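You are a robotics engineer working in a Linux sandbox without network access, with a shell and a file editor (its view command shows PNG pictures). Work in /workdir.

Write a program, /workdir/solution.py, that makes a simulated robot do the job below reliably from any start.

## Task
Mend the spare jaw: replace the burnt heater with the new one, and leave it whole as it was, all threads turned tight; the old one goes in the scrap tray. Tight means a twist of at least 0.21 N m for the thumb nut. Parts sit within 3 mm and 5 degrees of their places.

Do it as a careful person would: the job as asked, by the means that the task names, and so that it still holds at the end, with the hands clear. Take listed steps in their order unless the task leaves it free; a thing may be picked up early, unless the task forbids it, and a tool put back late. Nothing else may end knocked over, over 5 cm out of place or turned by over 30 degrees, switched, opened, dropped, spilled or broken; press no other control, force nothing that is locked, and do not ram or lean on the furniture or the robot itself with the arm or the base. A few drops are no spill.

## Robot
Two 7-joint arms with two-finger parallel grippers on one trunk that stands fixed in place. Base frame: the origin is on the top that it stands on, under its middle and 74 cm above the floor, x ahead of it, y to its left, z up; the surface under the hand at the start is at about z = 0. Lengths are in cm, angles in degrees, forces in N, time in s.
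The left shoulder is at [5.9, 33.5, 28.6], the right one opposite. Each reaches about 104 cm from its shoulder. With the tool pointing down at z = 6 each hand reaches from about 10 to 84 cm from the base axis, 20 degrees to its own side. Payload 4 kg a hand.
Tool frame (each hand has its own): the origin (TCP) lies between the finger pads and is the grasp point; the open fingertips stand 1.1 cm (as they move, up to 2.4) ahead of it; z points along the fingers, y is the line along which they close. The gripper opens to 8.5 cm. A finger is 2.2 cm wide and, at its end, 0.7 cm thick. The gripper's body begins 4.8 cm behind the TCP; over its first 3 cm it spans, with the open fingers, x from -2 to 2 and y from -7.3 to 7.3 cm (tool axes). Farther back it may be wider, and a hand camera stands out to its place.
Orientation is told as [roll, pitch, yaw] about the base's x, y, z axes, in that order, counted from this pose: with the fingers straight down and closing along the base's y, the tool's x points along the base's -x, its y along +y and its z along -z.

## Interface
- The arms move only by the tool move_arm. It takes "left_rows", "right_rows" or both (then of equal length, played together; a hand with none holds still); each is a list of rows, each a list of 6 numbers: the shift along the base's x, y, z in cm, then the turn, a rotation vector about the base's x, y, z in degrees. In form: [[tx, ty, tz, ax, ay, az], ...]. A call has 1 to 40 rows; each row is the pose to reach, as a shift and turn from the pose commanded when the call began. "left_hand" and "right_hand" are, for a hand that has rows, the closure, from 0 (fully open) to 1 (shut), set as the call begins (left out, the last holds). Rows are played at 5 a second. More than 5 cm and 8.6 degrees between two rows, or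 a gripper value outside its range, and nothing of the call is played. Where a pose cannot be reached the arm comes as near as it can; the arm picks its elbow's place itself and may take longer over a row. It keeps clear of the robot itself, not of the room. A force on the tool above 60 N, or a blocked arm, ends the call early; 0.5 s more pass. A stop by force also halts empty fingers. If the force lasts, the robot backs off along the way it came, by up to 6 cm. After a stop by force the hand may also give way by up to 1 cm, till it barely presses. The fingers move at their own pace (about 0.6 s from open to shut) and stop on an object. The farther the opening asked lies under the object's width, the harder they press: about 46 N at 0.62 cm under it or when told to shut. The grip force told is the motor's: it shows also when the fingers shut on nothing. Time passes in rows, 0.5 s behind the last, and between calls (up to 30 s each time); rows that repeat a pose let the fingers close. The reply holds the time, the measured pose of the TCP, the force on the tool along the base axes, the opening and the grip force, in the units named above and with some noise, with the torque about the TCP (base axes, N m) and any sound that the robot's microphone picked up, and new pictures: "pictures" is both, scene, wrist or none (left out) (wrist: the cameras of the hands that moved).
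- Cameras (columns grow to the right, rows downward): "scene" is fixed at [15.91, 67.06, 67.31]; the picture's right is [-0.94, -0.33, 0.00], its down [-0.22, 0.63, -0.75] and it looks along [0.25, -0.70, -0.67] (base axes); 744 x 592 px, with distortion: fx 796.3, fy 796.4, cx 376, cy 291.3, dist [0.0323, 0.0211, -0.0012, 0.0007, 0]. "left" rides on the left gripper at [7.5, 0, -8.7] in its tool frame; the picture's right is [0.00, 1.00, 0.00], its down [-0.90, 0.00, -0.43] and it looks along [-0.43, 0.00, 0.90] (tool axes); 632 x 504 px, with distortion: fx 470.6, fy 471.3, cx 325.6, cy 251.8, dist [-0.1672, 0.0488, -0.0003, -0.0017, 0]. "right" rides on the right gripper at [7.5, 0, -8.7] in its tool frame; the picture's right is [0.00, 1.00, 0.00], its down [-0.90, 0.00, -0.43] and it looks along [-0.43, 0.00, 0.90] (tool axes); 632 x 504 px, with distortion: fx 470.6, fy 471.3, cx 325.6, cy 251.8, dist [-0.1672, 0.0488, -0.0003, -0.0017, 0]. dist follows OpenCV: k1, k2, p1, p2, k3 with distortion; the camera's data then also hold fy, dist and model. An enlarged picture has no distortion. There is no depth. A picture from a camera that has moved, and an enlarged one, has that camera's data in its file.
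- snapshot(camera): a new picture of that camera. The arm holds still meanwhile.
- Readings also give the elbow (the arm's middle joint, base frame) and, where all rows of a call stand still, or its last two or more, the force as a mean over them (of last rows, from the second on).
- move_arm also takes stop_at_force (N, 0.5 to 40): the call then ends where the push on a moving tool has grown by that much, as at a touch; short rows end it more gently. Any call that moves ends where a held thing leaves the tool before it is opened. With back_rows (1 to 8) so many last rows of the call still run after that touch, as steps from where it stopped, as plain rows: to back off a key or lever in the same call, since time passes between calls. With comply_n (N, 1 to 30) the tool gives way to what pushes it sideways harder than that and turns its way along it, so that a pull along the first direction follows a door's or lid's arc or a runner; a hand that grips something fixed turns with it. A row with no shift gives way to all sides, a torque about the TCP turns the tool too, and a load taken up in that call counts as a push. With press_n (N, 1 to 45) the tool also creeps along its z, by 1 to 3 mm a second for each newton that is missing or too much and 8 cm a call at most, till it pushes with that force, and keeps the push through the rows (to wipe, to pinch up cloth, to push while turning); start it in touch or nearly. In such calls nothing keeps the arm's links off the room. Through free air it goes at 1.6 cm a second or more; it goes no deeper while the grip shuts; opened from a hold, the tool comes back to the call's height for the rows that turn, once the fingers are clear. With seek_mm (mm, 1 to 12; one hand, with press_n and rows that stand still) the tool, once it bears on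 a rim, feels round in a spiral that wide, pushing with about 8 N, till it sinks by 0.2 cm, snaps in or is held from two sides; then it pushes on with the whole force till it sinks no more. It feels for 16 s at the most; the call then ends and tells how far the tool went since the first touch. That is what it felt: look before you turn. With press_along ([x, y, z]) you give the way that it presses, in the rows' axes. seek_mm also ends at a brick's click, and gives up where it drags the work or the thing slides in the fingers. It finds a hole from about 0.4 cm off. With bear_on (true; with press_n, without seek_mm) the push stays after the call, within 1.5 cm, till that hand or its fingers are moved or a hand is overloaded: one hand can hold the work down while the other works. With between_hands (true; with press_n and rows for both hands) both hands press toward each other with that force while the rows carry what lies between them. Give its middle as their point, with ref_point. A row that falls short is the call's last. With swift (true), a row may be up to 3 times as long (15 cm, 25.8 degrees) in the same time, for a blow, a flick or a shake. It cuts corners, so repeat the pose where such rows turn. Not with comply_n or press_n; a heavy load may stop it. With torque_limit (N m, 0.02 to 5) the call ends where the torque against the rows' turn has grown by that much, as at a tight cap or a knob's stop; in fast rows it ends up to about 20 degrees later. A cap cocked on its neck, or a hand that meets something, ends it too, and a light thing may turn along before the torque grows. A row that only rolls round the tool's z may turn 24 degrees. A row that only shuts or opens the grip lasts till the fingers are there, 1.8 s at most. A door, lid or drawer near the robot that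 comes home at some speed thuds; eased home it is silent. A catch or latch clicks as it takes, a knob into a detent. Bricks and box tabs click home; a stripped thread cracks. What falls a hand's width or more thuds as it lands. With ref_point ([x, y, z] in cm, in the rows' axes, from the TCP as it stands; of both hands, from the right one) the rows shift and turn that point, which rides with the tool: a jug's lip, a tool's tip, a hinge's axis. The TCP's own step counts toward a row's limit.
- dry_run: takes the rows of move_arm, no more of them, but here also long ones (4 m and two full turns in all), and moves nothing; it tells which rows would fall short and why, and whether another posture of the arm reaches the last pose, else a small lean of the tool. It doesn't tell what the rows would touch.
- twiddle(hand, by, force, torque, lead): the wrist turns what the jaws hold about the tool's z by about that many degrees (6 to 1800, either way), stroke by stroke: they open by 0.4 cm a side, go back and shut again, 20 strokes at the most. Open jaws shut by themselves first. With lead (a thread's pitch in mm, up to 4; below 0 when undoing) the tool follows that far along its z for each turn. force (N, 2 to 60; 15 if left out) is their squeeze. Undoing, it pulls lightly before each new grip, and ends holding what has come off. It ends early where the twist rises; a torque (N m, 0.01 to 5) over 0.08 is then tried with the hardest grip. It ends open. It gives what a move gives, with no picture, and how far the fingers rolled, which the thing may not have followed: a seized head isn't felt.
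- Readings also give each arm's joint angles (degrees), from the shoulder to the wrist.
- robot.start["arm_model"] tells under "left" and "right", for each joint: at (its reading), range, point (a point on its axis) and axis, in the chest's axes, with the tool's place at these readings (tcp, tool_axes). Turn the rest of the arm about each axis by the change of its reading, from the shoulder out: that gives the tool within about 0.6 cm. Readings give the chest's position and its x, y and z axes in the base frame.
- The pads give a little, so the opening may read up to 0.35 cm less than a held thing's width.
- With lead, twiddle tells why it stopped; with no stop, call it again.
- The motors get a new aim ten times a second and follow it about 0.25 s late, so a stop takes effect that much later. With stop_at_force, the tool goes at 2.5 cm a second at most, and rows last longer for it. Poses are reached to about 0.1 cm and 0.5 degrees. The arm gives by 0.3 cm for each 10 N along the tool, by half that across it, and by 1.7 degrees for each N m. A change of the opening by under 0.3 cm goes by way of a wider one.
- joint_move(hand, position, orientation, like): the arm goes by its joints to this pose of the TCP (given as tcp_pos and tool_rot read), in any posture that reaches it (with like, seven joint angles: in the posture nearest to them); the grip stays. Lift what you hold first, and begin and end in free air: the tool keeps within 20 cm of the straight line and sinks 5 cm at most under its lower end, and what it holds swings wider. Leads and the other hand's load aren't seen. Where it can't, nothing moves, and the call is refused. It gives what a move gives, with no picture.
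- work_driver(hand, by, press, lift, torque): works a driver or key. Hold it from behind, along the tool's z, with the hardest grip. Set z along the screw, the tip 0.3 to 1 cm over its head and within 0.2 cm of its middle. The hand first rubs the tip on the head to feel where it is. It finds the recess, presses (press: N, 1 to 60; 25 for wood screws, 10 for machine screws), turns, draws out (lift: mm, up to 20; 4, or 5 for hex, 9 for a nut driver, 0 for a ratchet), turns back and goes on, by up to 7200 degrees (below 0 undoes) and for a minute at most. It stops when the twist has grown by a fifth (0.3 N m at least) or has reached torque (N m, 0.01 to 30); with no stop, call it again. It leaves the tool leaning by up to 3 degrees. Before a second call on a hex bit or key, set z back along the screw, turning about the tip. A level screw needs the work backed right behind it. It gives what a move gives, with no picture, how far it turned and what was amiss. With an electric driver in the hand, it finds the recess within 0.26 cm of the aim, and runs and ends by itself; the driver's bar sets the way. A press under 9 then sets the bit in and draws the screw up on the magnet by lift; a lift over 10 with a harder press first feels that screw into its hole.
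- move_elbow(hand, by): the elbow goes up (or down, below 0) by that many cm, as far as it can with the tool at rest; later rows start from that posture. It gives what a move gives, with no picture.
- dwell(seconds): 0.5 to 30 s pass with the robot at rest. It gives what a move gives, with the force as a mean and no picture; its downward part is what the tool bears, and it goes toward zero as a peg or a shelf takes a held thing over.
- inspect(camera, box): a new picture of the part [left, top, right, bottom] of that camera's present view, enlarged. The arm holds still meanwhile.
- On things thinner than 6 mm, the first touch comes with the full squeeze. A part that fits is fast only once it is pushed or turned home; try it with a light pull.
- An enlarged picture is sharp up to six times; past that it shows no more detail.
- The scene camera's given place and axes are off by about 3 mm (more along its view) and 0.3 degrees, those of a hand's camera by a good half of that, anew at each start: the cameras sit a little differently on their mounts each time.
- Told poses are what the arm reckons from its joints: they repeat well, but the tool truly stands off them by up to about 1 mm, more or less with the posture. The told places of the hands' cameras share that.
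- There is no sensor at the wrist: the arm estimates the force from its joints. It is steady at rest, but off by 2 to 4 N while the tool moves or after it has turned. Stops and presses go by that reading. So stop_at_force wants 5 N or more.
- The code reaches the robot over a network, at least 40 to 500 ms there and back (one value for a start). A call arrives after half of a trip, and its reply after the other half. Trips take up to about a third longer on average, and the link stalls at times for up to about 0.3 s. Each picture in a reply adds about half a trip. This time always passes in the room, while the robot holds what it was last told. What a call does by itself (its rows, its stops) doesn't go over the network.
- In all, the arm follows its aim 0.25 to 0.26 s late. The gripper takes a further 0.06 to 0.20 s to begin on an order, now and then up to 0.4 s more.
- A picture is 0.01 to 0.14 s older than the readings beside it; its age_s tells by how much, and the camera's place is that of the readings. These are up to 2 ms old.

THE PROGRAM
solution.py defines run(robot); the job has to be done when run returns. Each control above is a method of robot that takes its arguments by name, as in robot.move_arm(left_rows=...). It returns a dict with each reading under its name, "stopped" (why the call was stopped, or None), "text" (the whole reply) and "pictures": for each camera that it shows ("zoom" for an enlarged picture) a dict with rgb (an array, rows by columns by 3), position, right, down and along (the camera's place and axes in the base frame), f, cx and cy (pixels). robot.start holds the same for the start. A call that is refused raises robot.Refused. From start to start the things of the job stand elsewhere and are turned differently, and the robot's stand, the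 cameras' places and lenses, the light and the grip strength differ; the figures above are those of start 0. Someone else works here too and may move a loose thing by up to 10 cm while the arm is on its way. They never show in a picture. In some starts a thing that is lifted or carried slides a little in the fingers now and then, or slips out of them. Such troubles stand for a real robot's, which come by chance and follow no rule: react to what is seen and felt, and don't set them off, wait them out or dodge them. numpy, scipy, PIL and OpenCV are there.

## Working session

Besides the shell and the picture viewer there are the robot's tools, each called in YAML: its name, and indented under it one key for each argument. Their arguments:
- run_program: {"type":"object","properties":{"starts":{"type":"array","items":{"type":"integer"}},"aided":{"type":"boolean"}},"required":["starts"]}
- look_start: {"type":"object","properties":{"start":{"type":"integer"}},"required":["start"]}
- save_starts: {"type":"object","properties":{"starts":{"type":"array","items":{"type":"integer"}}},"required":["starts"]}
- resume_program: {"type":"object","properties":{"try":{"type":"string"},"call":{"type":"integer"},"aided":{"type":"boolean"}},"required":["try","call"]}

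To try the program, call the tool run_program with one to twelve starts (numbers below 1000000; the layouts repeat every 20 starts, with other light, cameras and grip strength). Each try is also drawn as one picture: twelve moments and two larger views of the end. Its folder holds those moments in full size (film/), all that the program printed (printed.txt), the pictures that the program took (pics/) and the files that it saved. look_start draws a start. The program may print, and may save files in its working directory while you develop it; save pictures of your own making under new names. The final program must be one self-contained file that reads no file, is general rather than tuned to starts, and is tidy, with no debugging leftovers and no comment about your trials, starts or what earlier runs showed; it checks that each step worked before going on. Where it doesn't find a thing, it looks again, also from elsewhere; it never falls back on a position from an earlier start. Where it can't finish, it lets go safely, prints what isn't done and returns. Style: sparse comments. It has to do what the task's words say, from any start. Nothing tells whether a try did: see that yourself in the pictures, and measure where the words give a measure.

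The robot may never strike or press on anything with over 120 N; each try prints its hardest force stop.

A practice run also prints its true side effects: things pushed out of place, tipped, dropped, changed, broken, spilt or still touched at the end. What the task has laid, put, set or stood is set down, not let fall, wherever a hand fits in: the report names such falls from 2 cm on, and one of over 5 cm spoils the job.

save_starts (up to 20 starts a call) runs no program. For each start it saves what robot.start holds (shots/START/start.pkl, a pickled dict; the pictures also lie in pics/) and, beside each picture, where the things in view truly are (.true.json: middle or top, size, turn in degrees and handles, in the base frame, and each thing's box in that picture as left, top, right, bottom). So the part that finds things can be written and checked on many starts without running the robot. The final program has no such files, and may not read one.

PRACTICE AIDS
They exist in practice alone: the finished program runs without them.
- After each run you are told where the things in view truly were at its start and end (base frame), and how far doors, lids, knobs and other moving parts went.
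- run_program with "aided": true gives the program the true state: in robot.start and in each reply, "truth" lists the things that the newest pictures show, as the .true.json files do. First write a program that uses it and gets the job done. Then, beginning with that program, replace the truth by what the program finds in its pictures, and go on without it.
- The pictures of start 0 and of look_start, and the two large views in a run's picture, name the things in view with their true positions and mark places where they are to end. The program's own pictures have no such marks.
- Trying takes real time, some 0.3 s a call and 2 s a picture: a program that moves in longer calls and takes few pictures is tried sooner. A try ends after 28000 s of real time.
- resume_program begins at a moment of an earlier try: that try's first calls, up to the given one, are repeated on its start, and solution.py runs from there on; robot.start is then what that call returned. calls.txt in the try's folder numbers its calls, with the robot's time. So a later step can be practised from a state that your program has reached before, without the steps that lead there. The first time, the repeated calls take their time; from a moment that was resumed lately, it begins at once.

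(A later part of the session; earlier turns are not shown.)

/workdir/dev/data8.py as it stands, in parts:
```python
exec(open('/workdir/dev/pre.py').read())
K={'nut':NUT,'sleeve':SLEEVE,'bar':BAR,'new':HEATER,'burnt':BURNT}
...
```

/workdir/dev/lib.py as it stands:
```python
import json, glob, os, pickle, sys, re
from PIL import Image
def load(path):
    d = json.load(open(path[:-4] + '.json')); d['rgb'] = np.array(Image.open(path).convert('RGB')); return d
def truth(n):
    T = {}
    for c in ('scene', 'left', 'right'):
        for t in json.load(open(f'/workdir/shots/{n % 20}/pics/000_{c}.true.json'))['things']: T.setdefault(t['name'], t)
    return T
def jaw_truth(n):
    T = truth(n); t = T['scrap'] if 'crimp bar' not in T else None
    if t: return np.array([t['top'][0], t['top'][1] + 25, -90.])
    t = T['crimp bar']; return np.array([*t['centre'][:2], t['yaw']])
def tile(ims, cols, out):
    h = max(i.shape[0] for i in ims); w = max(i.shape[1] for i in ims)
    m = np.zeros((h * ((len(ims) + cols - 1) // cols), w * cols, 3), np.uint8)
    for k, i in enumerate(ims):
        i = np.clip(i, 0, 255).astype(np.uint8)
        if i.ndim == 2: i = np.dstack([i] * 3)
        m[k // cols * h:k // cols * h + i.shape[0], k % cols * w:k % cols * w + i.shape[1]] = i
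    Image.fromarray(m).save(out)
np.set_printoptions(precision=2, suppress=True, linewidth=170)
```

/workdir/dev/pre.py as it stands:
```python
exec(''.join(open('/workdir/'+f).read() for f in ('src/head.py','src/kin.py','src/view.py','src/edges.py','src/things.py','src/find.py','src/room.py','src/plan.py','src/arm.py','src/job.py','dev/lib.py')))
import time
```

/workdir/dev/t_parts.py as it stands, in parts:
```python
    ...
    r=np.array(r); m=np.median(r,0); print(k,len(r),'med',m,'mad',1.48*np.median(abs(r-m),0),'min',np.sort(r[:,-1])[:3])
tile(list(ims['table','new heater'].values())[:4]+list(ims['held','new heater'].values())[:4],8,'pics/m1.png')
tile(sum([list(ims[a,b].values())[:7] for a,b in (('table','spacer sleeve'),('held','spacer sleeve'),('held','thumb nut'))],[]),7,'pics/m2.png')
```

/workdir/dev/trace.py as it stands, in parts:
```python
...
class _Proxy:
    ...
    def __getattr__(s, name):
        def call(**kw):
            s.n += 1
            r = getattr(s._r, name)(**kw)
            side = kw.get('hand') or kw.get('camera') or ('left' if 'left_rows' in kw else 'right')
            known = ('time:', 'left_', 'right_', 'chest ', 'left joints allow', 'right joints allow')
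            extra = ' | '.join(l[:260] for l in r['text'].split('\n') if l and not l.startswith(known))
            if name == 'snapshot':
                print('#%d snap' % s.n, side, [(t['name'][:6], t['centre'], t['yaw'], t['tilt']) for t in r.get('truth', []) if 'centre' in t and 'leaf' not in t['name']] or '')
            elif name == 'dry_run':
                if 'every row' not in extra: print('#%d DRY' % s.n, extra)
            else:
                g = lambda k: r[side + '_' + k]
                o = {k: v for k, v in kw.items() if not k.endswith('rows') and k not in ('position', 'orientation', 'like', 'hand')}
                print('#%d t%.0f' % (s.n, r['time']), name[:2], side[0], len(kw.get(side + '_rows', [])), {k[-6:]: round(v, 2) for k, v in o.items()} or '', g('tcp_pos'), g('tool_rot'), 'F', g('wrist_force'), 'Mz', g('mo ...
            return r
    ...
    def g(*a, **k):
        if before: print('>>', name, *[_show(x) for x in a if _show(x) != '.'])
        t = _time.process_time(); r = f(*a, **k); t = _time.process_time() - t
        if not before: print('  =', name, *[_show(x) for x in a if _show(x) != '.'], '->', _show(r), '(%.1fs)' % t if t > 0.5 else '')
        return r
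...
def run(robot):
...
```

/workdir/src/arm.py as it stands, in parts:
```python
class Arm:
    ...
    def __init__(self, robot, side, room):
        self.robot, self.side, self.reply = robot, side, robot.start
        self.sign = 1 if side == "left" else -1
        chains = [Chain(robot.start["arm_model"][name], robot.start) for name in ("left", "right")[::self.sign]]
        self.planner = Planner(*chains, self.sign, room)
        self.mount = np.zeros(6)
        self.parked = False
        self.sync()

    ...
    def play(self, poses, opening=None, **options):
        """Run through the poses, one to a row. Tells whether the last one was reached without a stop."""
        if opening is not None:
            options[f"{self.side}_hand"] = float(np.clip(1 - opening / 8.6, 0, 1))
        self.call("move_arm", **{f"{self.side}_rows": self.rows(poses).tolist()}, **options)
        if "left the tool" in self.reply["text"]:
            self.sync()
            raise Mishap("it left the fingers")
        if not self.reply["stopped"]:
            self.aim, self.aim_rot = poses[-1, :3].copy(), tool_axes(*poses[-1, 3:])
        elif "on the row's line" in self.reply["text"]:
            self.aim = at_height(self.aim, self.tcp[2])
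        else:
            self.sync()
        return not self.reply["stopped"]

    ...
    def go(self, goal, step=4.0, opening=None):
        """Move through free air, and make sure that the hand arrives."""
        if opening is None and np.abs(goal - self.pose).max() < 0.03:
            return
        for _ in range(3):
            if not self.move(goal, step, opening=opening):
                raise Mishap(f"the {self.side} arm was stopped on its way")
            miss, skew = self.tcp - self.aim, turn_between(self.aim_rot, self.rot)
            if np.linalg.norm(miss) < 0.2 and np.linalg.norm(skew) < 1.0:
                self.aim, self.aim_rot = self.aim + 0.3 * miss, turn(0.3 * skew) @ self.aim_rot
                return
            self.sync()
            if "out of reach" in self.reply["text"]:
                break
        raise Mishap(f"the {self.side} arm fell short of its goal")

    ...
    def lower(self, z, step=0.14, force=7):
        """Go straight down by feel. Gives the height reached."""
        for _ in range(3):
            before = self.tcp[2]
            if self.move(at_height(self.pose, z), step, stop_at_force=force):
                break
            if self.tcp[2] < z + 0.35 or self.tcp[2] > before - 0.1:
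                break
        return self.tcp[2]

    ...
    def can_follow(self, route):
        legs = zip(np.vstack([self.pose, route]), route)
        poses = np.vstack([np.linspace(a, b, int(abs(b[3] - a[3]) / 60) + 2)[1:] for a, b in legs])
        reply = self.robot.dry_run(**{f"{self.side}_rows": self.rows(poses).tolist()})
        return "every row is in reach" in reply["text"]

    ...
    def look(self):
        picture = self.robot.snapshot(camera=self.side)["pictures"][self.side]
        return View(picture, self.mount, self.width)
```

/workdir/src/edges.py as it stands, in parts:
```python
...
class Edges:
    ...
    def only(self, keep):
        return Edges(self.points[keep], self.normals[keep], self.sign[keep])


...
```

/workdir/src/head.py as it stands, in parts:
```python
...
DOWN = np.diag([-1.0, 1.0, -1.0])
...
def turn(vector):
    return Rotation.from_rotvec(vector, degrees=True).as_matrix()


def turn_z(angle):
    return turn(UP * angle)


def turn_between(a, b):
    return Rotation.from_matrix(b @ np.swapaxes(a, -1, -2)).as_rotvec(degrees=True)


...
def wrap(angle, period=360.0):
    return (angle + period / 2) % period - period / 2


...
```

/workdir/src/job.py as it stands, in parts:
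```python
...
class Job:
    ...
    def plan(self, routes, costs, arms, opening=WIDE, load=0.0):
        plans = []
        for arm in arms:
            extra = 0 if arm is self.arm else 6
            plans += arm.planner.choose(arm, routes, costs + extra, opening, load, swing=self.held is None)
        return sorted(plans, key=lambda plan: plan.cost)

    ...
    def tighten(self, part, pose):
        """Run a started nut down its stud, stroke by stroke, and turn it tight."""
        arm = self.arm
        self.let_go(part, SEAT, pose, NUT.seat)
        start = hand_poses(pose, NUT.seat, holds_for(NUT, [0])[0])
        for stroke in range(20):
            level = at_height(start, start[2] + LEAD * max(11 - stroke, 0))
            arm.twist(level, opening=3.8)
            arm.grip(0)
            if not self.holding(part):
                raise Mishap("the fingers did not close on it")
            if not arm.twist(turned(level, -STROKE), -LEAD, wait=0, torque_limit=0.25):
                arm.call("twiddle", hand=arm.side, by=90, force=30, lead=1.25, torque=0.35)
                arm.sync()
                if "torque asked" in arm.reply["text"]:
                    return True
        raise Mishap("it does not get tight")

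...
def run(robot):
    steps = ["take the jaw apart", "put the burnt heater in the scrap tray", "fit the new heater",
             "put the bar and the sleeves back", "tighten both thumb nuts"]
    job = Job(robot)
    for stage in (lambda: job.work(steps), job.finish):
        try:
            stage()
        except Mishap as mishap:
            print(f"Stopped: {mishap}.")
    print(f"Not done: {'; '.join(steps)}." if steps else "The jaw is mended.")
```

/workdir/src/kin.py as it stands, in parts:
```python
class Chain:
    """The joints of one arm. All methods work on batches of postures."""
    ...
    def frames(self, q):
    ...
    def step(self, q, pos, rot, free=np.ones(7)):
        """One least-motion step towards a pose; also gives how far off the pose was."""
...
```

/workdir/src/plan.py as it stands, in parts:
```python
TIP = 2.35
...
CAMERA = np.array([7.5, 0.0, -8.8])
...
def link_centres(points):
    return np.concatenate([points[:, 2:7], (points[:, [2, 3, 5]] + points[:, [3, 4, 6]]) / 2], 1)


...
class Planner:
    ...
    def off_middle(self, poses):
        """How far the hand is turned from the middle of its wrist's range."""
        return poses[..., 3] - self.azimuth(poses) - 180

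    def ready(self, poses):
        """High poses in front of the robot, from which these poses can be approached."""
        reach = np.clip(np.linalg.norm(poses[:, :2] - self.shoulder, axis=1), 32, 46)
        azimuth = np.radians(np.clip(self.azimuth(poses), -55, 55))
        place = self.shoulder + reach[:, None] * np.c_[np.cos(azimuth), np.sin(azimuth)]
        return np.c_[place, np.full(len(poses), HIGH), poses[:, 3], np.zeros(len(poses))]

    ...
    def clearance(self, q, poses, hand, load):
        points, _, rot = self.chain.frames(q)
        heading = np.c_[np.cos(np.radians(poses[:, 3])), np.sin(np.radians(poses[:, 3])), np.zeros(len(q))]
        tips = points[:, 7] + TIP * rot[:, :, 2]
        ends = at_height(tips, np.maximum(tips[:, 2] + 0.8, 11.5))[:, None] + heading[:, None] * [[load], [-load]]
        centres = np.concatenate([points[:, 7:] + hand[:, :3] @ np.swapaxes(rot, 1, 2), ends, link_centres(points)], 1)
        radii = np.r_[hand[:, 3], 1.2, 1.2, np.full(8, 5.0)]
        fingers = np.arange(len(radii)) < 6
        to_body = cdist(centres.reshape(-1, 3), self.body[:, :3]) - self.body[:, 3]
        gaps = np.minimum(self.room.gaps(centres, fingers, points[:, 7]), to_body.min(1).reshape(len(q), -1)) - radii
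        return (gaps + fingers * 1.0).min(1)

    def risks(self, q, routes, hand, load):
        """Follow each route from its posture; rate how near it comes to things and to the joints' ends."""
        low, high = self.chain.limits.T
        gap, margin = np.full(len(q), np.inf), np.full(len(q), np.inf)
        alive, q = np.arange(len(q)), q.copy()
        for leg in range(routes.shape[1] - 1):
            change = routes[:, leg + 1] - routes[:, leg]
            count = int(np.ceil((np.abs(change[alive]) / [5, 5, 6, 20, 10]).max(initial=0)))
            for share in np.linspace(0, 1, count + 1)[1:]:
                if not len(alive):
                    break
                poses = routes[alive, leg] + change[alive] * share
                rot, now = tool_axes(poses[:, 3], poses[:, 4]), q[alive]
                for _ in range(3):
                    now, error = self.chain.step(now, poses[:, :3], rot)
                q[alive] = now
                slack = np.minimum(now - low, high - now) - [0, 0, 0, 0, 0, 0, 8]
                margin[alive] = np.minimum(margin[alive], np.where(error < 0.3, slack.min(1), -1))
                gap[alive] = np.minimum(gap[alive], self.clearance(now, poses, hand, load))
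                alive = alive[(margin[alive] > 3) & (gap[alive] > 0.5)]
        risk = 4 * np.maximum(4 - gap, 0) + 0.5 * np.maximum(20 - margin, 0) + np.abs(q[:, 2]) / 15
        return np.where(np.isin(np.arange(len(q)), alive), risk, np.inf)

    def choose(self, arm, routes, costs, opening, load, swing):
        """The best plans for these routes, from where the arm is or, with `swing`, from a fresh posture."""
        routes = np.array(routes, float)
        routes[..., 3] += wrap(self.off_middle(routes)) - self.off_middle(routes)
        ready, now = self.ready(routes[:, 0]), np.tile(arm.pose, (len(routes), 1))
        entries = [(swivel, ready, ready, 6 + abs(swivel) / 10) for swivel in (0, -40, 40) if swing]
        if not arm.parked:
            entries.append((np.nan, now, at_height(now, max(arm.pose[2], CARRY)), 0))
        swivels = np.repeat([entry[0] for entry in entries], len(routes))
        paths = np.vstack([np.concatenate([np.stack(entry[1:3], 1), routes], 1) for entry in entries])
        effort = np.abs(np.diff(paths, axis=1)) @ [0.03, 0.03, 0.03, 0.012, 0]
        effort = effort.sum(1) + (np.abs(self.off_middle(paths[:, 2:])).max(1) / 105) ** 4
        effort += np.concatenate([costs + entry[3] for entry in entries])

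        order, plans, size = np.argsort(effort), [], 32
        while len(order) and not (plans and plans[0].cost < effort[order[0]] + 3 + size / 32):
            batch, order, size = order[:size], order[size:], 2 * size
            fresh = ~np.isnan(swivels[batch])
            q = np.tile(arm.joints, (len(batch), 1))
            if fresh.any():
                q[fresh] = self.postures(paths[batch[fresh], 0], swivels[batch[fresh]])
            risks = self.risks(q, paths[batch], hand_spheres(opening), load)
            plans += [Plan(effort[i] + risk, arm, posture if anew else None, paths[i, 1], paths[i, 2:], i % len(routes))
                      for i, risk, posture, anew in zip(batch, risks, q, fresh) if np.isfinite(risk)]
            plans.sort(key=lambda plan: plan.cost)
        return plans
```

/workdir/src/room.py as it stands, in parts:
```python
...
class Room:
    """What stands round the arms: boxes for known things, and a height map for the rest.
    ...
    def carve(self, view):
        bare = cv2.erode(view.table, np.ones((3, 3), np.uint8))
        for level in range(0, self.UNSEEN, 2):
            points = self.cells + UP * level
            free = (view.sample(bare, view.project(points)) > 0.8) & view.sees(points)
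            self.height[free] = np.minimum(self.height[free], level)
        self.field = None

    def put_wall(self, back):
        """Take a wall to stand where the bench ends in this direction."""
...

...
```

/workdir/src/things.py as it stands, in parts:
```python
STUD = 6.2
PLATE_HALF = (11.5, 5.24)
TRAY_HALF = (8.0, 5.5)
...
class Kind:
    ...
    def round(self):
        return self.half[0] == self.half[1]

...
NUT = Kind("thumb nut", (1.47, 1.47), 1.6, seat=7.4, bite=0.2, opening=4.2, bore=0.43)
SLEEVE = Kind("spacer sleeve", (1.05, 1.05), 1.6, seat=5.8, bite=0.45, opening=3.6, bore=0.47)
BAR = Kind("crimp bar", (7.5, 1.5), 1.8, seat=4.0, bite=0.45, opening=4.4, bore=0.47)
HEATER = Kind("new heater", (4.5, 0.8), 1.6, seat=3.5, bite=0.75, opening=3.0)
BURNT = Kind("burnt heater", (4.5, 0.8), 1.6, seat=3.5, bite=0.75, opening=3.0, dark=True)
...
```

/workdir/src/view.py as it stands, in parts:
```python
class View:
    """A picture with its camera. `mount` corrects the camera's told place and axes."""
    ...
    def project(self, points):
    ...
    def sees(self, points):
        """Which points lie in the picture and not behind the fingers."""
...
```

```bash
cd /workdir && cat > dev/fake.py <<'E'
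"""Crude stand-in robot: checks logic and planning only. usage: fake.py layouts..."""
exec(open('/workdir/dev/pre.py').read())
import io, contextlib
HEAT={9:(24,24,60),10:(14.5,24.7,120)}
class Fake:
    class Refused(Exception): pass
    def __init__(s,n,heater=None):
        s.start=pickle.load(open(f'/workdir/shots/{n}/start.pkl','rb')); s.t=0; T=truth(n); s.J=jaw_truth(n)
        s.ch={a:Chain(s.start['arm_model'][a],s.start) for a in ('left','right')}
        s.q={a:np.array([s.start[a+'_joint angles']],float) for a in s.ch}; s.w={a:8.5 for a in s.ch}; s.cmd={a:s.fk(a) for a in s.ch}
        h=heater or HEAT.get(n) or (*T['new heater']['centre'][:2],T['new heater']['yaw'])
        ax=turn_z(s.J[2])[:,0]; s.tray=s.J+25*ax; s.leaf=T['leaflet']
        s.P=[dict(k=k,p=s.J+ax*a,z=k.seat,th=12 if k is NUT else 0) for k,a in ((NUT,-STUD),(NUT,STUD),(SLEEVE,-STUD),(SLEEVE,STUD),(BAR,0),(BURNT,0))]+[dict(k=HEATER,p=np.array(h,float),z=0,th=0)]
        s.held=None; s.swings=0
    def fk(s,a): P,_,R=s.ch[a].frames(s.q[a]); return P[0,7],R[0]
    def reply(s,text='',stopped=None,dz=0):
        r=dict(time=s.t,text=text,stopped=stopped)
        for a in s.ch:
            p,R=s.fk(a); r.update({a+'_tcp_pos':(p+[0,0,dz]).round(2).tolist(),a+'_tool_rot':Rotation.from_matrix(R@DOWN).as_euler('xyz',degrees=True).round(1).tolist(),a+'_joint angles':s.q[a][0].round(1).tolist(),a+'_grip_width':s.w[a],a+'_wrist_force':0,a+'_moment':[0,0,0]})
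        return r
    def follow(s,a,rows,q):
        p,R=s.cmd[a]; bad=False; c=s.ch[a]
        for r in rows:
            for i in range(6): q,e=c.step(q,(p+r[:3])[None],(turn(r[3:])@R)[None]); q=np.clip(q,*c.limits.T)
            bad|=e[0]>.2
        return q,bad,(p+r[:3],turn(r[3:])@R)
    def dry_run(s,**k):
        a='left' if 'left_rows' in k else 'right'; assert len(k[a+'_rows'])<=40
        rows=np.vstack([np.zeros(6),k[a+'_rows']]); fine=[]
        for u,v in zip(rows,rows[1:]):
            for f in np.linspace(0,1,7)[1:]: fine.append(np.r_[u[:3]+f*(v-u)[:3],turn_between(np.eye(3),turn(f*turn_between(turn(u[3:]),turn(v[3:])))@turn(u[3:]))])
        return dict(text='out of reach' if s.follow(a,fine,s.q[a])[1] else 'every row is in reach')
    def move_arm(s,**k):
        a='left' if 'left_rows' in k else 'right'; rows=np.array(k[a+'_rows']); assert 1<=len(rows)<=40
        for u,v in zip(np.vstack([np.zeros(6),rows]),rows):
            d=turn_between(turn(u[3:]),turn(v[3:])); assert np.linalg.norm((v-u)[:3])<=5 and (np.linalg.norm(d)<=8.6 or np.hypot(*d[:2])<.2 and abs(d[2])<24),(u,v)
        p,R=s.cmd[a]; tip=p+TIP*R[:,2]
        if a+'_hand' in k:
            w=8.6*(1-k[a+'_hand'])
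            if w>1: s.held=None; s.w[a]=w
            elif not s.held:
                c=[x for x in s.P if np.linalg.norm(x['p'][:2]-tip[:2])<.6 and 0<tip[2]-x['z']<1.5]
                s.held=max(c,key=lambda x:x['z']) if c else None; s.w[a]=2*s.held['k'].half[1] if c else 0
        s.q[a],bad,s.cmd[a]=s.follow(a,rows,s.q[a]); s.t+=len(rows)/5+.8; h=s.held; dz=0; stop=None
        if h:
            d=rows[-1]; h['p']=h['p']+[d[0],d[1],d[5]]; spin=round(d[5]/176)
            if h['th']>0 or (h['k'] is NUT and spin<0 and h['z']<8.3 and h['z']>7):
                h['th']-=spin
                if h['th']>12: h['th']=12; stop='torque'
                if h['th']>0: h['z']=7.4+(12-h['th'])*.061; dz=h['z']+.2+TIP-s.cmd[a][0][2]; dz=min(dz,0)
            else:
                h['z']+=d[2]
                ax=turn_z(s.J[2]); L=np.abs((h['p']-s.J)@ax)[:2]
                floor=(8.1 if h['k'] is NUT else h['k'].seat) if (L<[8,2]).all() else .5 if (np.abs((h['p']-s.tray)@ax)[:2]<[8,5]).all() else 0
                if h['z']<floor and 'stop_at_force' in k:
                    s.q[a],_,s.cmd[a]=s.follow(a,np.array([[0,0,floor-h['z'],0,0,0]]),s.q[a]); h['z']=floor; return s.reply("on the row's line",'force')
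        return s.reply('out of reach' if bad else '',stop,dz)
    def twiddle(s,hand,**k): s.held=None; s.w[hand]=4.2; s.cmd[hand]=s.fk(hand); return s.reply('torque asked')
    def joint_move(s,hand,like,**k): s.q[hand]=np.array([like]); s.cmd[hand]=s.fk(hand); s.t+=4; s.swings+=1; return s.reply()
    def snapshot(s,camera):
        pic=dict(s.start['pictures'][camera])
        if camera!='scene':
            p,R=s.fk(camera); t=np.radians(25.45); A=np.array([[0,1,0],[-np.cos(t),0,-np.sin(t)],[-np.sin(t),0,np.cos(t)]])@R.T
            pic.update(position=p+R@CAMERA,right=A[0],down=A[1],along=A[2])
        v=View(pic); im=np.zeros(v.rgb.shape,np.uint8)+100
        back=turn_z(s.J[2])[:,1]; g=np.mgrid[-14:100:4,-60:60:4].reshape(2,-1).T
        for c in g[g@back[:2]<(62 if back[0]>.5 else 42)]:
            Q=np.c_[c+np.array([[0,0],[4,0],[4,4],[0,4]]),np.zeros(4)]
            if (((Q-v.position)@v.axes[2])>8).all(): cv2.fillConvexPoly(im,v.project(Q).astype(np.int32),(80,110,90))
        def solid(Q):
            if (((Q-v.position)@v.axes[2])>3).all(): cv2.fillConvexPoly(im,cv2.convexHull(v.project(Q).astype(np.int32)),(100,100,100))
        def box(p,h,t): solid(np.array(list(product((-h[0],h[0]),(-h[1],h[1]),(0,t))))@turn_z(p[2]).T+[p[0],p[1],0])
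        box(s.J,PLATE_HALF,.8); box(s.J,(8.3,2.5),9); box(s.tray,TRAY_HALF,3); box((-2,0,0),(9,4),11); box((6,33,0),(5,5),25); box((6,-33,0),(5,5),25)
        for x in np.arange(-21,21,6): solid(np.array([(x+u,y,z) for u in (0,6) for y,z in ((-9.5,0),(9.5,0),(4,26.5))])@turn_z(s.J[2]).T+[*s.leaf['centre'][:2],0])
        for x in s.P:
            if x['z']<.2: box(x['p'],x['k'].half,1.7)
        pic['rgb']=im; return dict(pictures={camera:pic},text='')
def seen(v,p): return v.sees(np.array([[p[0],p[1],1.]]))[0]
def find_jaw(vs): return F.J.copy()
def find_tray(vs,*a): return F.tray.copy() if any(seen(v,F.tray) for v in vs) else None
def calibrate(vs,t,j): return F.J.copy(),np.zeros(6),1
def fit_held(*a): return np.zeros(5),1
def fit_part(v,k,g,*a): return np.array(g,float),1
def part_candidates(v,k,c,r): return [(1,*x['p']) for x in F.P if x['k'] is k and abs(x['z'])<.3 and seen(v,x['p']) and np.linalg.norm(x['p'][:2]-c)<r]
exec(open('/workdir/dev/trace.py').read())
if __name__=='__main__':
  for n in sys.argv[1:]:
    n,*h=map(int,n.split(',')); F=Fake(n,h); os.makedirs(f'/tmp/fake/{n}',exist_ok=True); os.chdir(f'/tmp/fake/{n}')
    print(n,end=' '); t=_time.process_time(); run(F); L=open('log.txt').read()
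    print('    sim %.0f cpu %.0f swings %d picks %d'%(F.t,_time.process_time()-t,F.swings,L.count('>> pick')),'costs',' '.join(a[0]+'%.0f'%float(b) for a,b in re.findall(r'approach .*Plan\((\w+) ([\d.]+)',L)),flush=True)
E
OMP_NUM_THREADS=1 python dev/fake.py 0; tail -8 /tmp/fake/0/log.txt | cut -c1-200
```

```text
0 Not done: take the jaw apart; put the burnt heater in the scrap tray; fit the new heater; put the bar and the sleeves back; tighten both thumb nuts. | CPU 5 | 20 mishaps
    sim 214 cpu 4 swings 5 picks 1 costs r6 r2 r7 r6 l14 l2 l4 l6 l20
  = plan (.) 4.20 0.00 -> () 
  = approach () -> None 
thumb nut: no place to set it down was found
>> back_off
#105 t214 mo l 1  [34.73, 2.65, 12.96] [-0.7, -5.8, 19.1] F 0 Mz 0 w 2.94 j [90, 91, 125, 112, -78, 117, -175] !! out of reach
Stopped: the thumb nut could not be put on the bench.
Not done: take the jaw apart; put the burnt heater in the scrap tray; fit the new heater; put the bar and the sleeves back; tighten both thumb nuts.
CPU 5
```

```bash
cd /workdir && grep -v "snap" /tmp/fake/0/log.txt | sed -n '42,64p;78,84p' | cut -c1-190
```

```text
#35 t50 mo l 5 {'t_hand': 0.51} [31.5, 1.2, 12.6] [0.0, 0.0, -120.0] F 0 Mz 0 w 4.199999999999999 j [85, 33, 49, 111, -32, 51, -80] 
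  = approach 154 4.20 -> Plan(left 20.1 None [[32.0, 1.0, 13.0, 240.0, 0.0], [17.0, -2.0, 3.0, 90.0, 0.0]]) 
#36 t53 mo l 7 {'_force': 9} [31.5, 1.2, 9.95] [0.0, 0.0, -120.0] F 0 Mz 0 w 4.199999999999999 j [83, 36, 46, 112, -35, 47, -77] 
#37 t54 mo l 1 {'t_hand': 1.0} [31.5, 1.2, 9.95] [0.0, 0.0, -120.0] F 0 Mz 0 w 2.94 j [83, 36, 46, 112, -35, 47, -77] 
>> unscrew thumb nut<on the jaw [31.5, 1.2, 240.0]>
#38 t58 mo l 19 {'t_hand': 1.0} [34.39, 2.35, 10.29] [2.3, -5.2, 16.6] F 0 Mz 0 w 2.94 j [91, 94, 123, 110, -79, 117, -175] !! out of reach
#39 t60 mo l 3  [34.76, 2.5, 10.38] [2.7, -5.8, 16.6] F 0 Mz 0 w 2.94 j [91, 94, 124, 110, -79, 117, -175] !! out of reach
#40 t61 mo l 3  [34.6, 2.43, 10.35] [2.5, -5.5, 16.5] F 0 Mz 0 w 2.94 j [91, 94, 123, 110, -79, 117, -175] !! out of reach
  = is_caught 0.40 -> True 
#41 t66 mo l 19 {'t_hand': 0.56} [31.5, 1.2, 10.01] [0.0, 0.0, -120.0] F 0 Mz 0 w 3.8 j [96, 83, 110, 113, -75, 106, -40] !! out of reach
#42 t70 mo l 19 {'t_hand': 1.0} [34.53, 2.4, 10.39] [2.4, -5.4, 16.5] F 0 Mz 0 w 2.94 j [91, 94, 123, 110, -79, 117, -175] !! out of reach
#43 t72 mo l 3  [34.79, 2.51, 10.45] [2.7, -5.9, 16.6] F 0 Mz 0 w 2.94 j [91, 94, 124, 110, -79, 117, -175] !! out of reach
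#44 t73 mo l 3  [34.63, 2.44, 10.41] [2.6, -5.6, 16.5] F 0 Mz 0 w 2.94 j [91, 94, 124, 110, -79, 117, -175] !! out of reach
  = is_caught 0.40 -> True 
#45 t78 mo l 19 {'t_hand': 0.56} [31.5, 1.2, 10.07] [0.0, 0.0, -120.0] F 0 Mz 0 w 3.8 j [96, 83, 110, 113, -75, 106, -40] !! out of reach
#46 t82 mo l 19 {'t_hand': 1.0} [34.56, 2.41, 10.45] [2.5, -5.5, 16.6] F 0 Mz 0 w 2.94 j [91, 94, 123, 110, -79, 117, -175] !! out of reach
#47 t84 mo l 3  [34.82, 2.52, 10.52] [2.7, -5.9, 16.6] F 0 Mz 0 w 2.94 j [90, 94, 124, 110, -79, 117, -175] !! out of reach
#48 t85 mo l 3  [34.66, 2.45, 10.48] [2.6, -5.6, 16.5] F 0 Mz 0 w 2.94 j [91, 94, 124, 110, -79, 117, -175] !! out of reach
  = is_caught 0.40 -> True 
#49 t90 mo l 19 {'t_hand': 0.56} [31.5, 1.2, 10.13] [0.0, 0.0, -120.0] F 0 Mz 0 w 3.8 j [96, 83, 110, 113, -75, 106, -40] !! out of reach
#50 t94 mo l 19 {'t_hand': 1.0} [34.58, 2.42, 10.52] [2.5, -5.5, 16.6] F 0 Mz 0 w 2.94 j [91, 94, 124, 110, -79, 117, -175] !! out of reach
#51 t96 mo l 3  [34.85, 2.53, 10.58] [2.7, -6.0, 16.6] F 0 Mz 0 w 2.94 j [90, 94, 124, 109, -79, 117, -175] !! out of reach
#52 t97 mo l 3  [34.69, 2.46, 10.55] [2.6, -5.7, 16.5] F 0 Mz 0 w 2.94 j [91, 94, 124, 110, -79, 117, -175] !! out of reach
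#63 t132 mo l 3  [34.93, 2.56, 10.79] [2.8, -6.1, 16.6] F 0 Mz 0 w 2.94 j [90, 93, 124, 109, -78, 117, -175] !! out of reach
#64 t133 mo l 3  [34.77, 2.5, 10.75] [2.7, -5.8, 16.6] F 0 Mz 0 w 2.94 j [91, 94, 124, 110, -79, 117, -175] !! out of reach
  = is_caught 0.40 -> True 
#65 t138 mo l 19 {'t_hand': 0.56} [31.5, 1.2, 10.38] [0.0, 0.0, -120.0] F 0 Mz 0 w 3.8 j [96, 82, 110, 112, -75, 105, -41] !! out of reach
#66 t142 mo l 19 {'t_hand': 1.0} [34.69, 2.47, 10.79] [2.6, -5.7, 16.6] F 0 Mz 0 w 2.94 j [91, 94, 124, 110, -79, 117, -175] !! out of reach
#67 t144 mo l 3  [34.95, 2.57, 10.85] [2.8, -6.2, 16.7] F 0 Mz 0 w 2.94 j [90, 93, 124, 109, -78, 117, -175] !! out of reach
#68 t145 mo l 3  [34.79, 2.51, 10.82] [2.7, -5.9, 16.6] F 0 Mz 0 w 2.94 j [91, 94, 124, 110, -79, 117, -175] !! out of reach
```

```bash
cd /workdir && python - <<'E'
s=open('src/plan.py').read()
s=s.replace('''        routes = np.array(routes, float)
        routes[..., 3] += wrap(self.off_middle(routes)) - self.off_middle(routes)
''','''        routes = self.unwind(routes)
''')
s=s.replace('''    def ready(self, poses):''','''    def unwind(self, routes):
        """Shift the yaws by full turns into the wrist's range; a turn on the spot keeps its size and sense."""
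        routes = np.array(routes, float)
        shifts = wrap(self.off_middle(routes)) - self.off_middle(routes)
        for i in range(1, routes.shape[1]):
            on_the_spot = (routes[:, i, :2] == routes[:, i - 1, :2]).all(1)
            shifts[on_the_spot, i] = shifts[on_the_spot, i - 1]
        routes[..., 3] += shifts
        return routes

    def ready(self, poses):''')
open('src/plan.py','w').write(s)
E
export OMP_NUM_THREADS=1; (python dev/fake.py 0 1 2 3 4 5 6 7 8 9 > /tmp/a.txt & python dev/fake.py 10 11 12 13 14 15 16 17 18 19 > /tmp/b.txt; wait); cat /tmp/a.txt /tmp/b.txt | cut -c1-220
```

```text
0 The jaw is mended. | CPU 14 | 0 mishaps
    sim 784 cpu 14 swings 7 picks 13 costs r6 r2 r7 r6 l14 l2 l4 l6 l24 l18 l23 l19 l18 l18 l19 l18 l21 l20 l15 l13 l3 l22 l9 l16 l14 l15 l13 l14 l12 l14 l12 l19 l17 l20 l18
1 The jaw is mended. | CPU 28 | 0 mishaps
    sim 766 cpu 13 swings 5 picks 12 costs r6 r2 r7 r6 r6 r2 r2 r4 r24 r17 r23 r18 r20 r18 r20 r19 r32 r24 r22 r18 r2 r14 r12 r16 r13 r14 r12 r14 r12 r18 r16 r20 r18
2 The jaw is mended. | CPU 41 | 0 mishaps
    sim 763 cpu 14 swings 6 picks 12 costs r6 r2 r7 r6 l14 l2 l4 l6 l24 l18 l23 l19 l19 l18 l20 l19 l24 l23 l15 l13 l2 l21 l14 l16 l14 l15 l13 l16 l13 l19 l17 l18 l15
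3 The jaw is mended. | CPU 56 | 0 mishaps
    sim 757 cpu 14 swings 4 picks 12 costs r6 r2 r7 r6 r7 r2 r2 r4 r23 r17 r22 r17 r18 r17 r18 r17 r20 r20 r18 r14 r1 r18 r13 r14 r12 r13 r11 r13 r12 r18 r16 r20 r16
4 The jaw is mended. | CPU 69 | 0 mishaps
    sim 755 cpu 13 swings 5 picks 12 costs r6 r2 r7 r6 r8 r2 r7 r6 r24 r19 r24 r20 r18 r16 r19 r18 r21 r20 r19 r13 r8 r16 r13 r14 r13 r15 r13 r14 r13 r18 r15 r19 r16
5 Not done: fit the new heater; put the bar and the sleeves back; tighten both thumb nuts. | CPU 92 | 0 mishaps
    sim 557 cpu 23 swings 8 picks 16 costs r6 r2 r7 r6 l14 l1 l3 l5 l27 l20 l23 l19 l21 l17 l18 l17 l24 l23 l14 l13 l3 r38 r18 r40 r11 r39 r11 r39 r11 r39 r11 r39 r11 r39 r11 r39 r11 r39 r11 r39 r11
6 The jaw is mended. | CPU 106 | 0 mishaps
    sim 756 cpu 14 swings 4 picks 12 costs r6 r2 r7 r6 r6 r2 r2 r4 r23 r17 r22 r17 r18 r18 r19 r18 r21 r20 r20 r13 r1 r15 r12 r15 r13 r14 r12 r13 r12 r18 r16 r20 r17
7 The jaw is mended. | CPU 121 | 0 mishaps
    sim 807 cpu 15 swings 10 picks 13 costs r6 r2 r7 r6 l14 l2 l7 l6 l24 l18 l23 l19 l19 l18 l20 l19 l24 l23 l16 l14 l3 r25 r11 l31 l13 l17 l14 l14 l12 l13 l12 l18 l16 l18 l16
8 The jaw is mended. | CPU 133 | 0 mishaps
    sim 754 cpu 12 swings 4 picks 12 costs r6 r2 r7 r6 r7 r2 r2 r4 r23 r17 r22 r17 r18 r17 r18 r17 r21 r20 r20 r14 r1 r15 r13 r14 r13 r13 r12 r14 r12 r18 r16 r20 r16
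9 The jaw is mended. | CPU 145 | 0 mishaps
    sim 760 cpu 12 swings 4 picks 12 costs r6 r2 r7 r6 r7 r2 r2 r4 r23 r17 r24 r18 r18 r17 r21 r19 r25 r24 r20 r14 r1 r16 r13 r16 r14 r14 r12 r13 r12 r18 r16 r19 r16
10 The jaw is mended. | CPU 14 | 0 mishaps
    sim 759 cpu 14 swings 4 picks 12 costs r6 r2 r7 r6 r6 r2 r2 r5 r23 r17 r22 r17 r18 r17 r18 r17 r24 r23 r18 r14 r1 r23 r15 r17 r13 r14 r13 r13 r12 r17 r16 r18 r15
11 The jaw is mended. | CPU 27 | 0 mishaps
    sim 764 cpu 13 swings 4 picks 12 costs r6 r2 r7 r6 r6 r2 r2 r4 r24 r17 r23 r18 r19 r18 r20 r18 r23 r22 r20 r14 r1 r28 r14 r14 r12 r13 r12 r13 r12 r18 r17 r21 r18
12 The jaw is mended. | CPU 40 | 0 mishaps
    sim 754 cpu 13 swings 4 picks 12 costs r6 r2 r7 r6 r6 r2 r2 r4 r23 r17 r22 r17 r17 r16 r18 r17 r21 r20 r20 r13 r1 r15 r12 r15 r13 r13 r12 r13 r12 r18 r16 r19 r16
13 The jaw is mended. | CPU 54 | 0 mishaps
    sim 779 cpu 15 swings 4 picks 13 costs r6 r2 r7 r6 r6 r2 r2 r4 r25 r18 r23 r19 r19 r18 r19 r18 r22 r21 r23 r17 r1 r29 r20 r16 r15 r16 r14 r14 r12 r17 r13 r18 r15 r18 r15
14 The jaw is mended. | CPU 68 | 0 mishaps
    sim 758 cpu 13 swings 5 picks 12 costs r6 r2 r7 r6 r8 r2 r4 r6 r24 r18 r23 r19 r18 r16 r19 r18 r21 r17 r19 r13 r7 r18 r14 r15 r13 r14 r13 r14 r13 r17 r15 r19 r17
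15 The jaw is mended. | CPU 86 | 0 mishaps
    sim 807 cpu 18 swings 5 picks 14 costs r6 r2 r7 r6 r6 r2 r2 r4 r25 r19 r25 r20 r21 r20 r22 r20 r28 r24 r23 r17 r2 r53 r24 r31 r25 r14 r13 r14 r12 r14 r12 r14 r12 r18 r17 r20 r17
16 The jaw is mended. | CPU 99 | 0 mishaps
    sim 758 cpu 13 swings 4 picks 12 costs r6 r2 r7 r6 r7 r2 r2 r4 r23 r17 r24 r18 r18 r17 r19 r18 r22 r21 r20 r14 r1 r16 r13 r16 r14 r13 r12 r13 r12 r18 r16 r19 r16
17 The jaw is mended. | CPU 116 | 0 mishaps
    sim 807 cpu 17 swings 10 picks 13 costs r6 r2 r7 r6 l15 l2 l4 l6 l25 l19 l24 l20 l19 l18 l21 l20 l24 l22 l16 l13 l10 r26 r11 l32 l14 l16 l13 l14 l12 l13 l12 l18 l16 l19 l16
18 The jaw is mended. | CPU 129 | 0 mishaps
    sim 809 cpu 14 swings 11 picks 13 costs r6 r2 r7 r6 l14 l2 l6 l7 l23 l17 l23 l18 l20 l19 l20 l18 l24 l22 l14 l13 l2 r28 r12 l33 l15 l16 l12 l14 l12 l14 l12 l18 l15 l19 l16
19 The jaw is mended. | CPU 141 | 0 mishaps
    sim 757 cpu 12 swings 4 picks 12 costs r6 r2 r7 r6 r7 r2 r2 r4 r23 r17 r24 r18 r18 r16 r19 r18 r24 r22 r20 r14 r1 r18 r13 r14 r12 r13 r12 r13 r12 r18 r16 r20 r17
```

```bash
cd /workdir && python - <<'E'
s=open('src/plan.py').read()
s=s.replace('''        gaps = np.minimum(self.room.gaps(centres, fingers, points[:, 7]), to_body.min(1).reshape(len(q), -1)) - radii
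        return (gaps + fingers * 1.0).min(1)
''','''        return np.minimum(self.room.gaps(centres, fingers, points[:, 7]), to_body.min(1).reshape(len(q), -1)) - radii
''')
s=s.replace('''        centres = np.concatenate([points[:, 7:] + hand[:, :3] @ np.swapaxes(rot, 1, 2), ends, link_centres(points)], 1)
        radii = np.r_[hand[:, 3], 1.2, 1.2, np.full(8, 5.0)]''','''        centres = np.concatenate([points[:, 7:] + hand[:, :3] @ np.swapaxes(rot, 1, 2), link_centres(points), ends], 1)
        radii = np.r_[hand[:, 3], np.full(8, 5.0), 1.2, 1.2]''')
s=s.replace('''        gap, margin = np.full(len(q), np.inf), np.full(len(q), np.inf)
''','''        least, wanted = np.repeat([[-0.4, 0.5, 0.3], [1.2, 3.5, 1.2]], [6, len(hand) + 2, 2], 1)
        gaps, margin = np.full((len(q), len(least)), np.inf), np.full(len(q), np.inf)
''')
s=s.replace('''                gap[alive] = np.minimum(gap[alive], self.clearance(now, poses, hand, load))
                alive = alive[(margin[alive] > 3) & (gap[alive] > 0.5)]
        risk = 4 * np.maximum(4 - gap, 0) + 0.5 * np.maximum(20 - margin, 0) + np.abs(q[:, 2]) / 15
''','''                gaps[alive] = np.minimum(gaps[alive], self.clearance(now, poses, hand, load))
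                alive = alive[(margin[alive] > 3) & (gaps[alive] > least).all(1)]
        risk = 2.5 * np.maximum(wanted - gaps, 0).sum(1) + 0.5 * np.maximum(20 - margin, 0) + np.abs(q[:, 2]) / 15
''')
open('src/plan.py','w').write(s)
E
export OMP_NUM_THREADS=1; python dev/fake.py 5 | cut -c1-250; grep -A400 "bring new" /tmp/fake/5/log.txt | grep -E "pick|approach|plan" | head -14 | cut -c1-200;  grep -E "approach" /tmp/fake/5/log.txt | sed -n '9,20p' | cut -c1-200
```

```text
5 Not done: fit the new heater; put the bar and the sleeves back; tighten both thumb nuts. | CPU 22 | 0 mishaps
    sim 565 cpu 21 swings 8 picks 16 costs r6 r2 r7 r6 l14 l1 l3 l5 l19 l10 l15 l11 l17 l11 l15 l14 l32 l24 l16 l2 l2 r43 r25 r29 r23 r29 r23 r29 r23 r29 r23 r29 r23 r29 r23 r29 r23 r29 r23 r29 r23
>> pick new heater<on the bench [3.8, 9.8, -41.0]> on the jaw
  = plan [0.0, 0.0, 0.0, 0.0] (.) 3.00 3.70 -> () 
  = approach () 3.00 -> None 
  = plan (. .) 3.00 3.70 -> 5 (1.3s)
  = approach 5 3.00 -> Plan(right 43.1 [55.0, 16.0, 0.0, 75.0, -0.0, 90.0, 84.0] [[4.0, 10.0, 13.0, 319.0, 0.0], [23.0, 18.0, 3.0, 315.0, 0.0]]) 
  = approach () -> None 
  = plan (.) 3.00 3.70 -> 11 
  = approach 11 -> Plan(right 24.9 None [[19.0, 18.0, 13.0, 360.0, 0.0], [19.0, 18.0, 3.0, 360.0, 0.0]]) 
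>> pick new heater<on the bench [19.0, 18.0, 360.0]> on the jaw
  = plan [0.0, 0.0, 0.0, 0.0] (.) 3.00 3.70 -> () 
  = approach () 3.00 -> None 
  = plan (. .) 3.00 3.70 -> 19 (0.7s)
  = approach 19 3.00 -> Plan(right 29.0 None [[19.0, 18.0, 13.0, 360.0, 0.0], [11.0, 10.0, 3.0, 270.0, 0.0]]) 
  = approach () -> None 
  = approach 22 4.20 -> Plan(left 18.7 None [[22.0, 6.0, 13.0, 30.0, 0.0], [9.0, -12.0, 3.0, 150.0, 0.0]]) 
  = approach 8 -> Plan(left 9.8 None [[9.0, -12.0, 13.0, 150.0, 0.0], [9.0, -12.0, 3.0, 150.0, 0.0]]) 
  = approach 63 4.20 -> Plan(left 15.3 None [[22.0, -6.0, 13.0, 30.0, 0.0], [33.0, -18.0, 3.0, 30.0, 0.0]]) 
  = approach 31 -> Plan(left 11.0 None [[33.0, -18.0, 13.0, 30.0, 0.0], [33.0, -18.0, 3.0, 30.0, 0.0]]) 
  = approach 59 3.60 -> Plan(left 16.6 None [[22.0, 6.0, 13.0, 30.0, 0.0], [33.0, 8.0, 3.0, 30.0, 0.0]]) 
  = approach 33 -> Plan(left 11.4 None [[1.0, -16.0, 13.0, 30.0, 0.0], [1.0, -16.0, 3.0, 30.0, 0.0]]) 
  = approach 29 3.60 -> Plan(left 14.7 None [[22.0, -6.0, 13.0, 30.0, 0.0], [33.0, 8.0, 3.0, 30.0, 0.0]]) 
  = approach 34 -> Plan(left 13.6 None [[33.0, 8.0, 13.0, 30.0, 0.0], [33.0, 8.0, 3.0, 30.0, 0.0]]) 
  = approach 17 4.40 -> Plan(left 31.5 None [[22.0, 0.0, 13.0, 90.0, 0.0], [31.0, 24.0, 3.0, 90.0, 0.0]]) 
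  = approach 8 -> Plan(left 24.1 None [[31.0, 26.0, 13.0, 90.0, 0.0], [31.0, 26.0, 3.0, 90.0, 0.0]]) 
  = approach 83 3.00 -> Plan(left 16.3 None [[22.0, 0.0, 13.0, 90.0, 0.0], [22.0, -25.0, 4.0, 90.0, 0.0]]) 
  = approach 32 -> Plan(left 1.8 None [[22.0, -25.0, 13.0, 90.0, 0.0], [22.0, -25.0, 4.0, 90.0, 0.0]]) 
```

```bash
cd /workdir && cat > /tmp/t3.py <<'E'
exec(open('dev/pre.py').read())
ims=[]
for n in (205,204,210,215):
    r=Room(); J=jaw_truth(n)
    fs=sorted(glob.glob(f'runs/010_start{n}/pics/*_scene.png'))[1:]+sorted(glob.glob(f'runs/010_start{n}/pics/*_right.png'))[1:]
    for f in fs: r.carve(View(load(f),None,None if 'scene' in f else 8.5))
    r.put_wall(turn_z(J[2])[:,1]); print(n,r.wall)
    im=cv2.applyColorMap((r.height*8).astype(np.uint8),cv2.COLORMAP_TURBO)[::-1,::-1,::-1].copy()
    im[(np.abs(r.cells@r.back-r.wall)<.5)[::-1,::-1]]=255
    ims.append(cv2.resize(im,None,fx=3,fy=3,interpolation=0))
tile(ims,4,'pics/m1.png')
E
python /tmp/t3.py
```

```text
205 68.2550000000001
204 41.289999999999964
210 71.00000000000001
215 74.99999999999999
```

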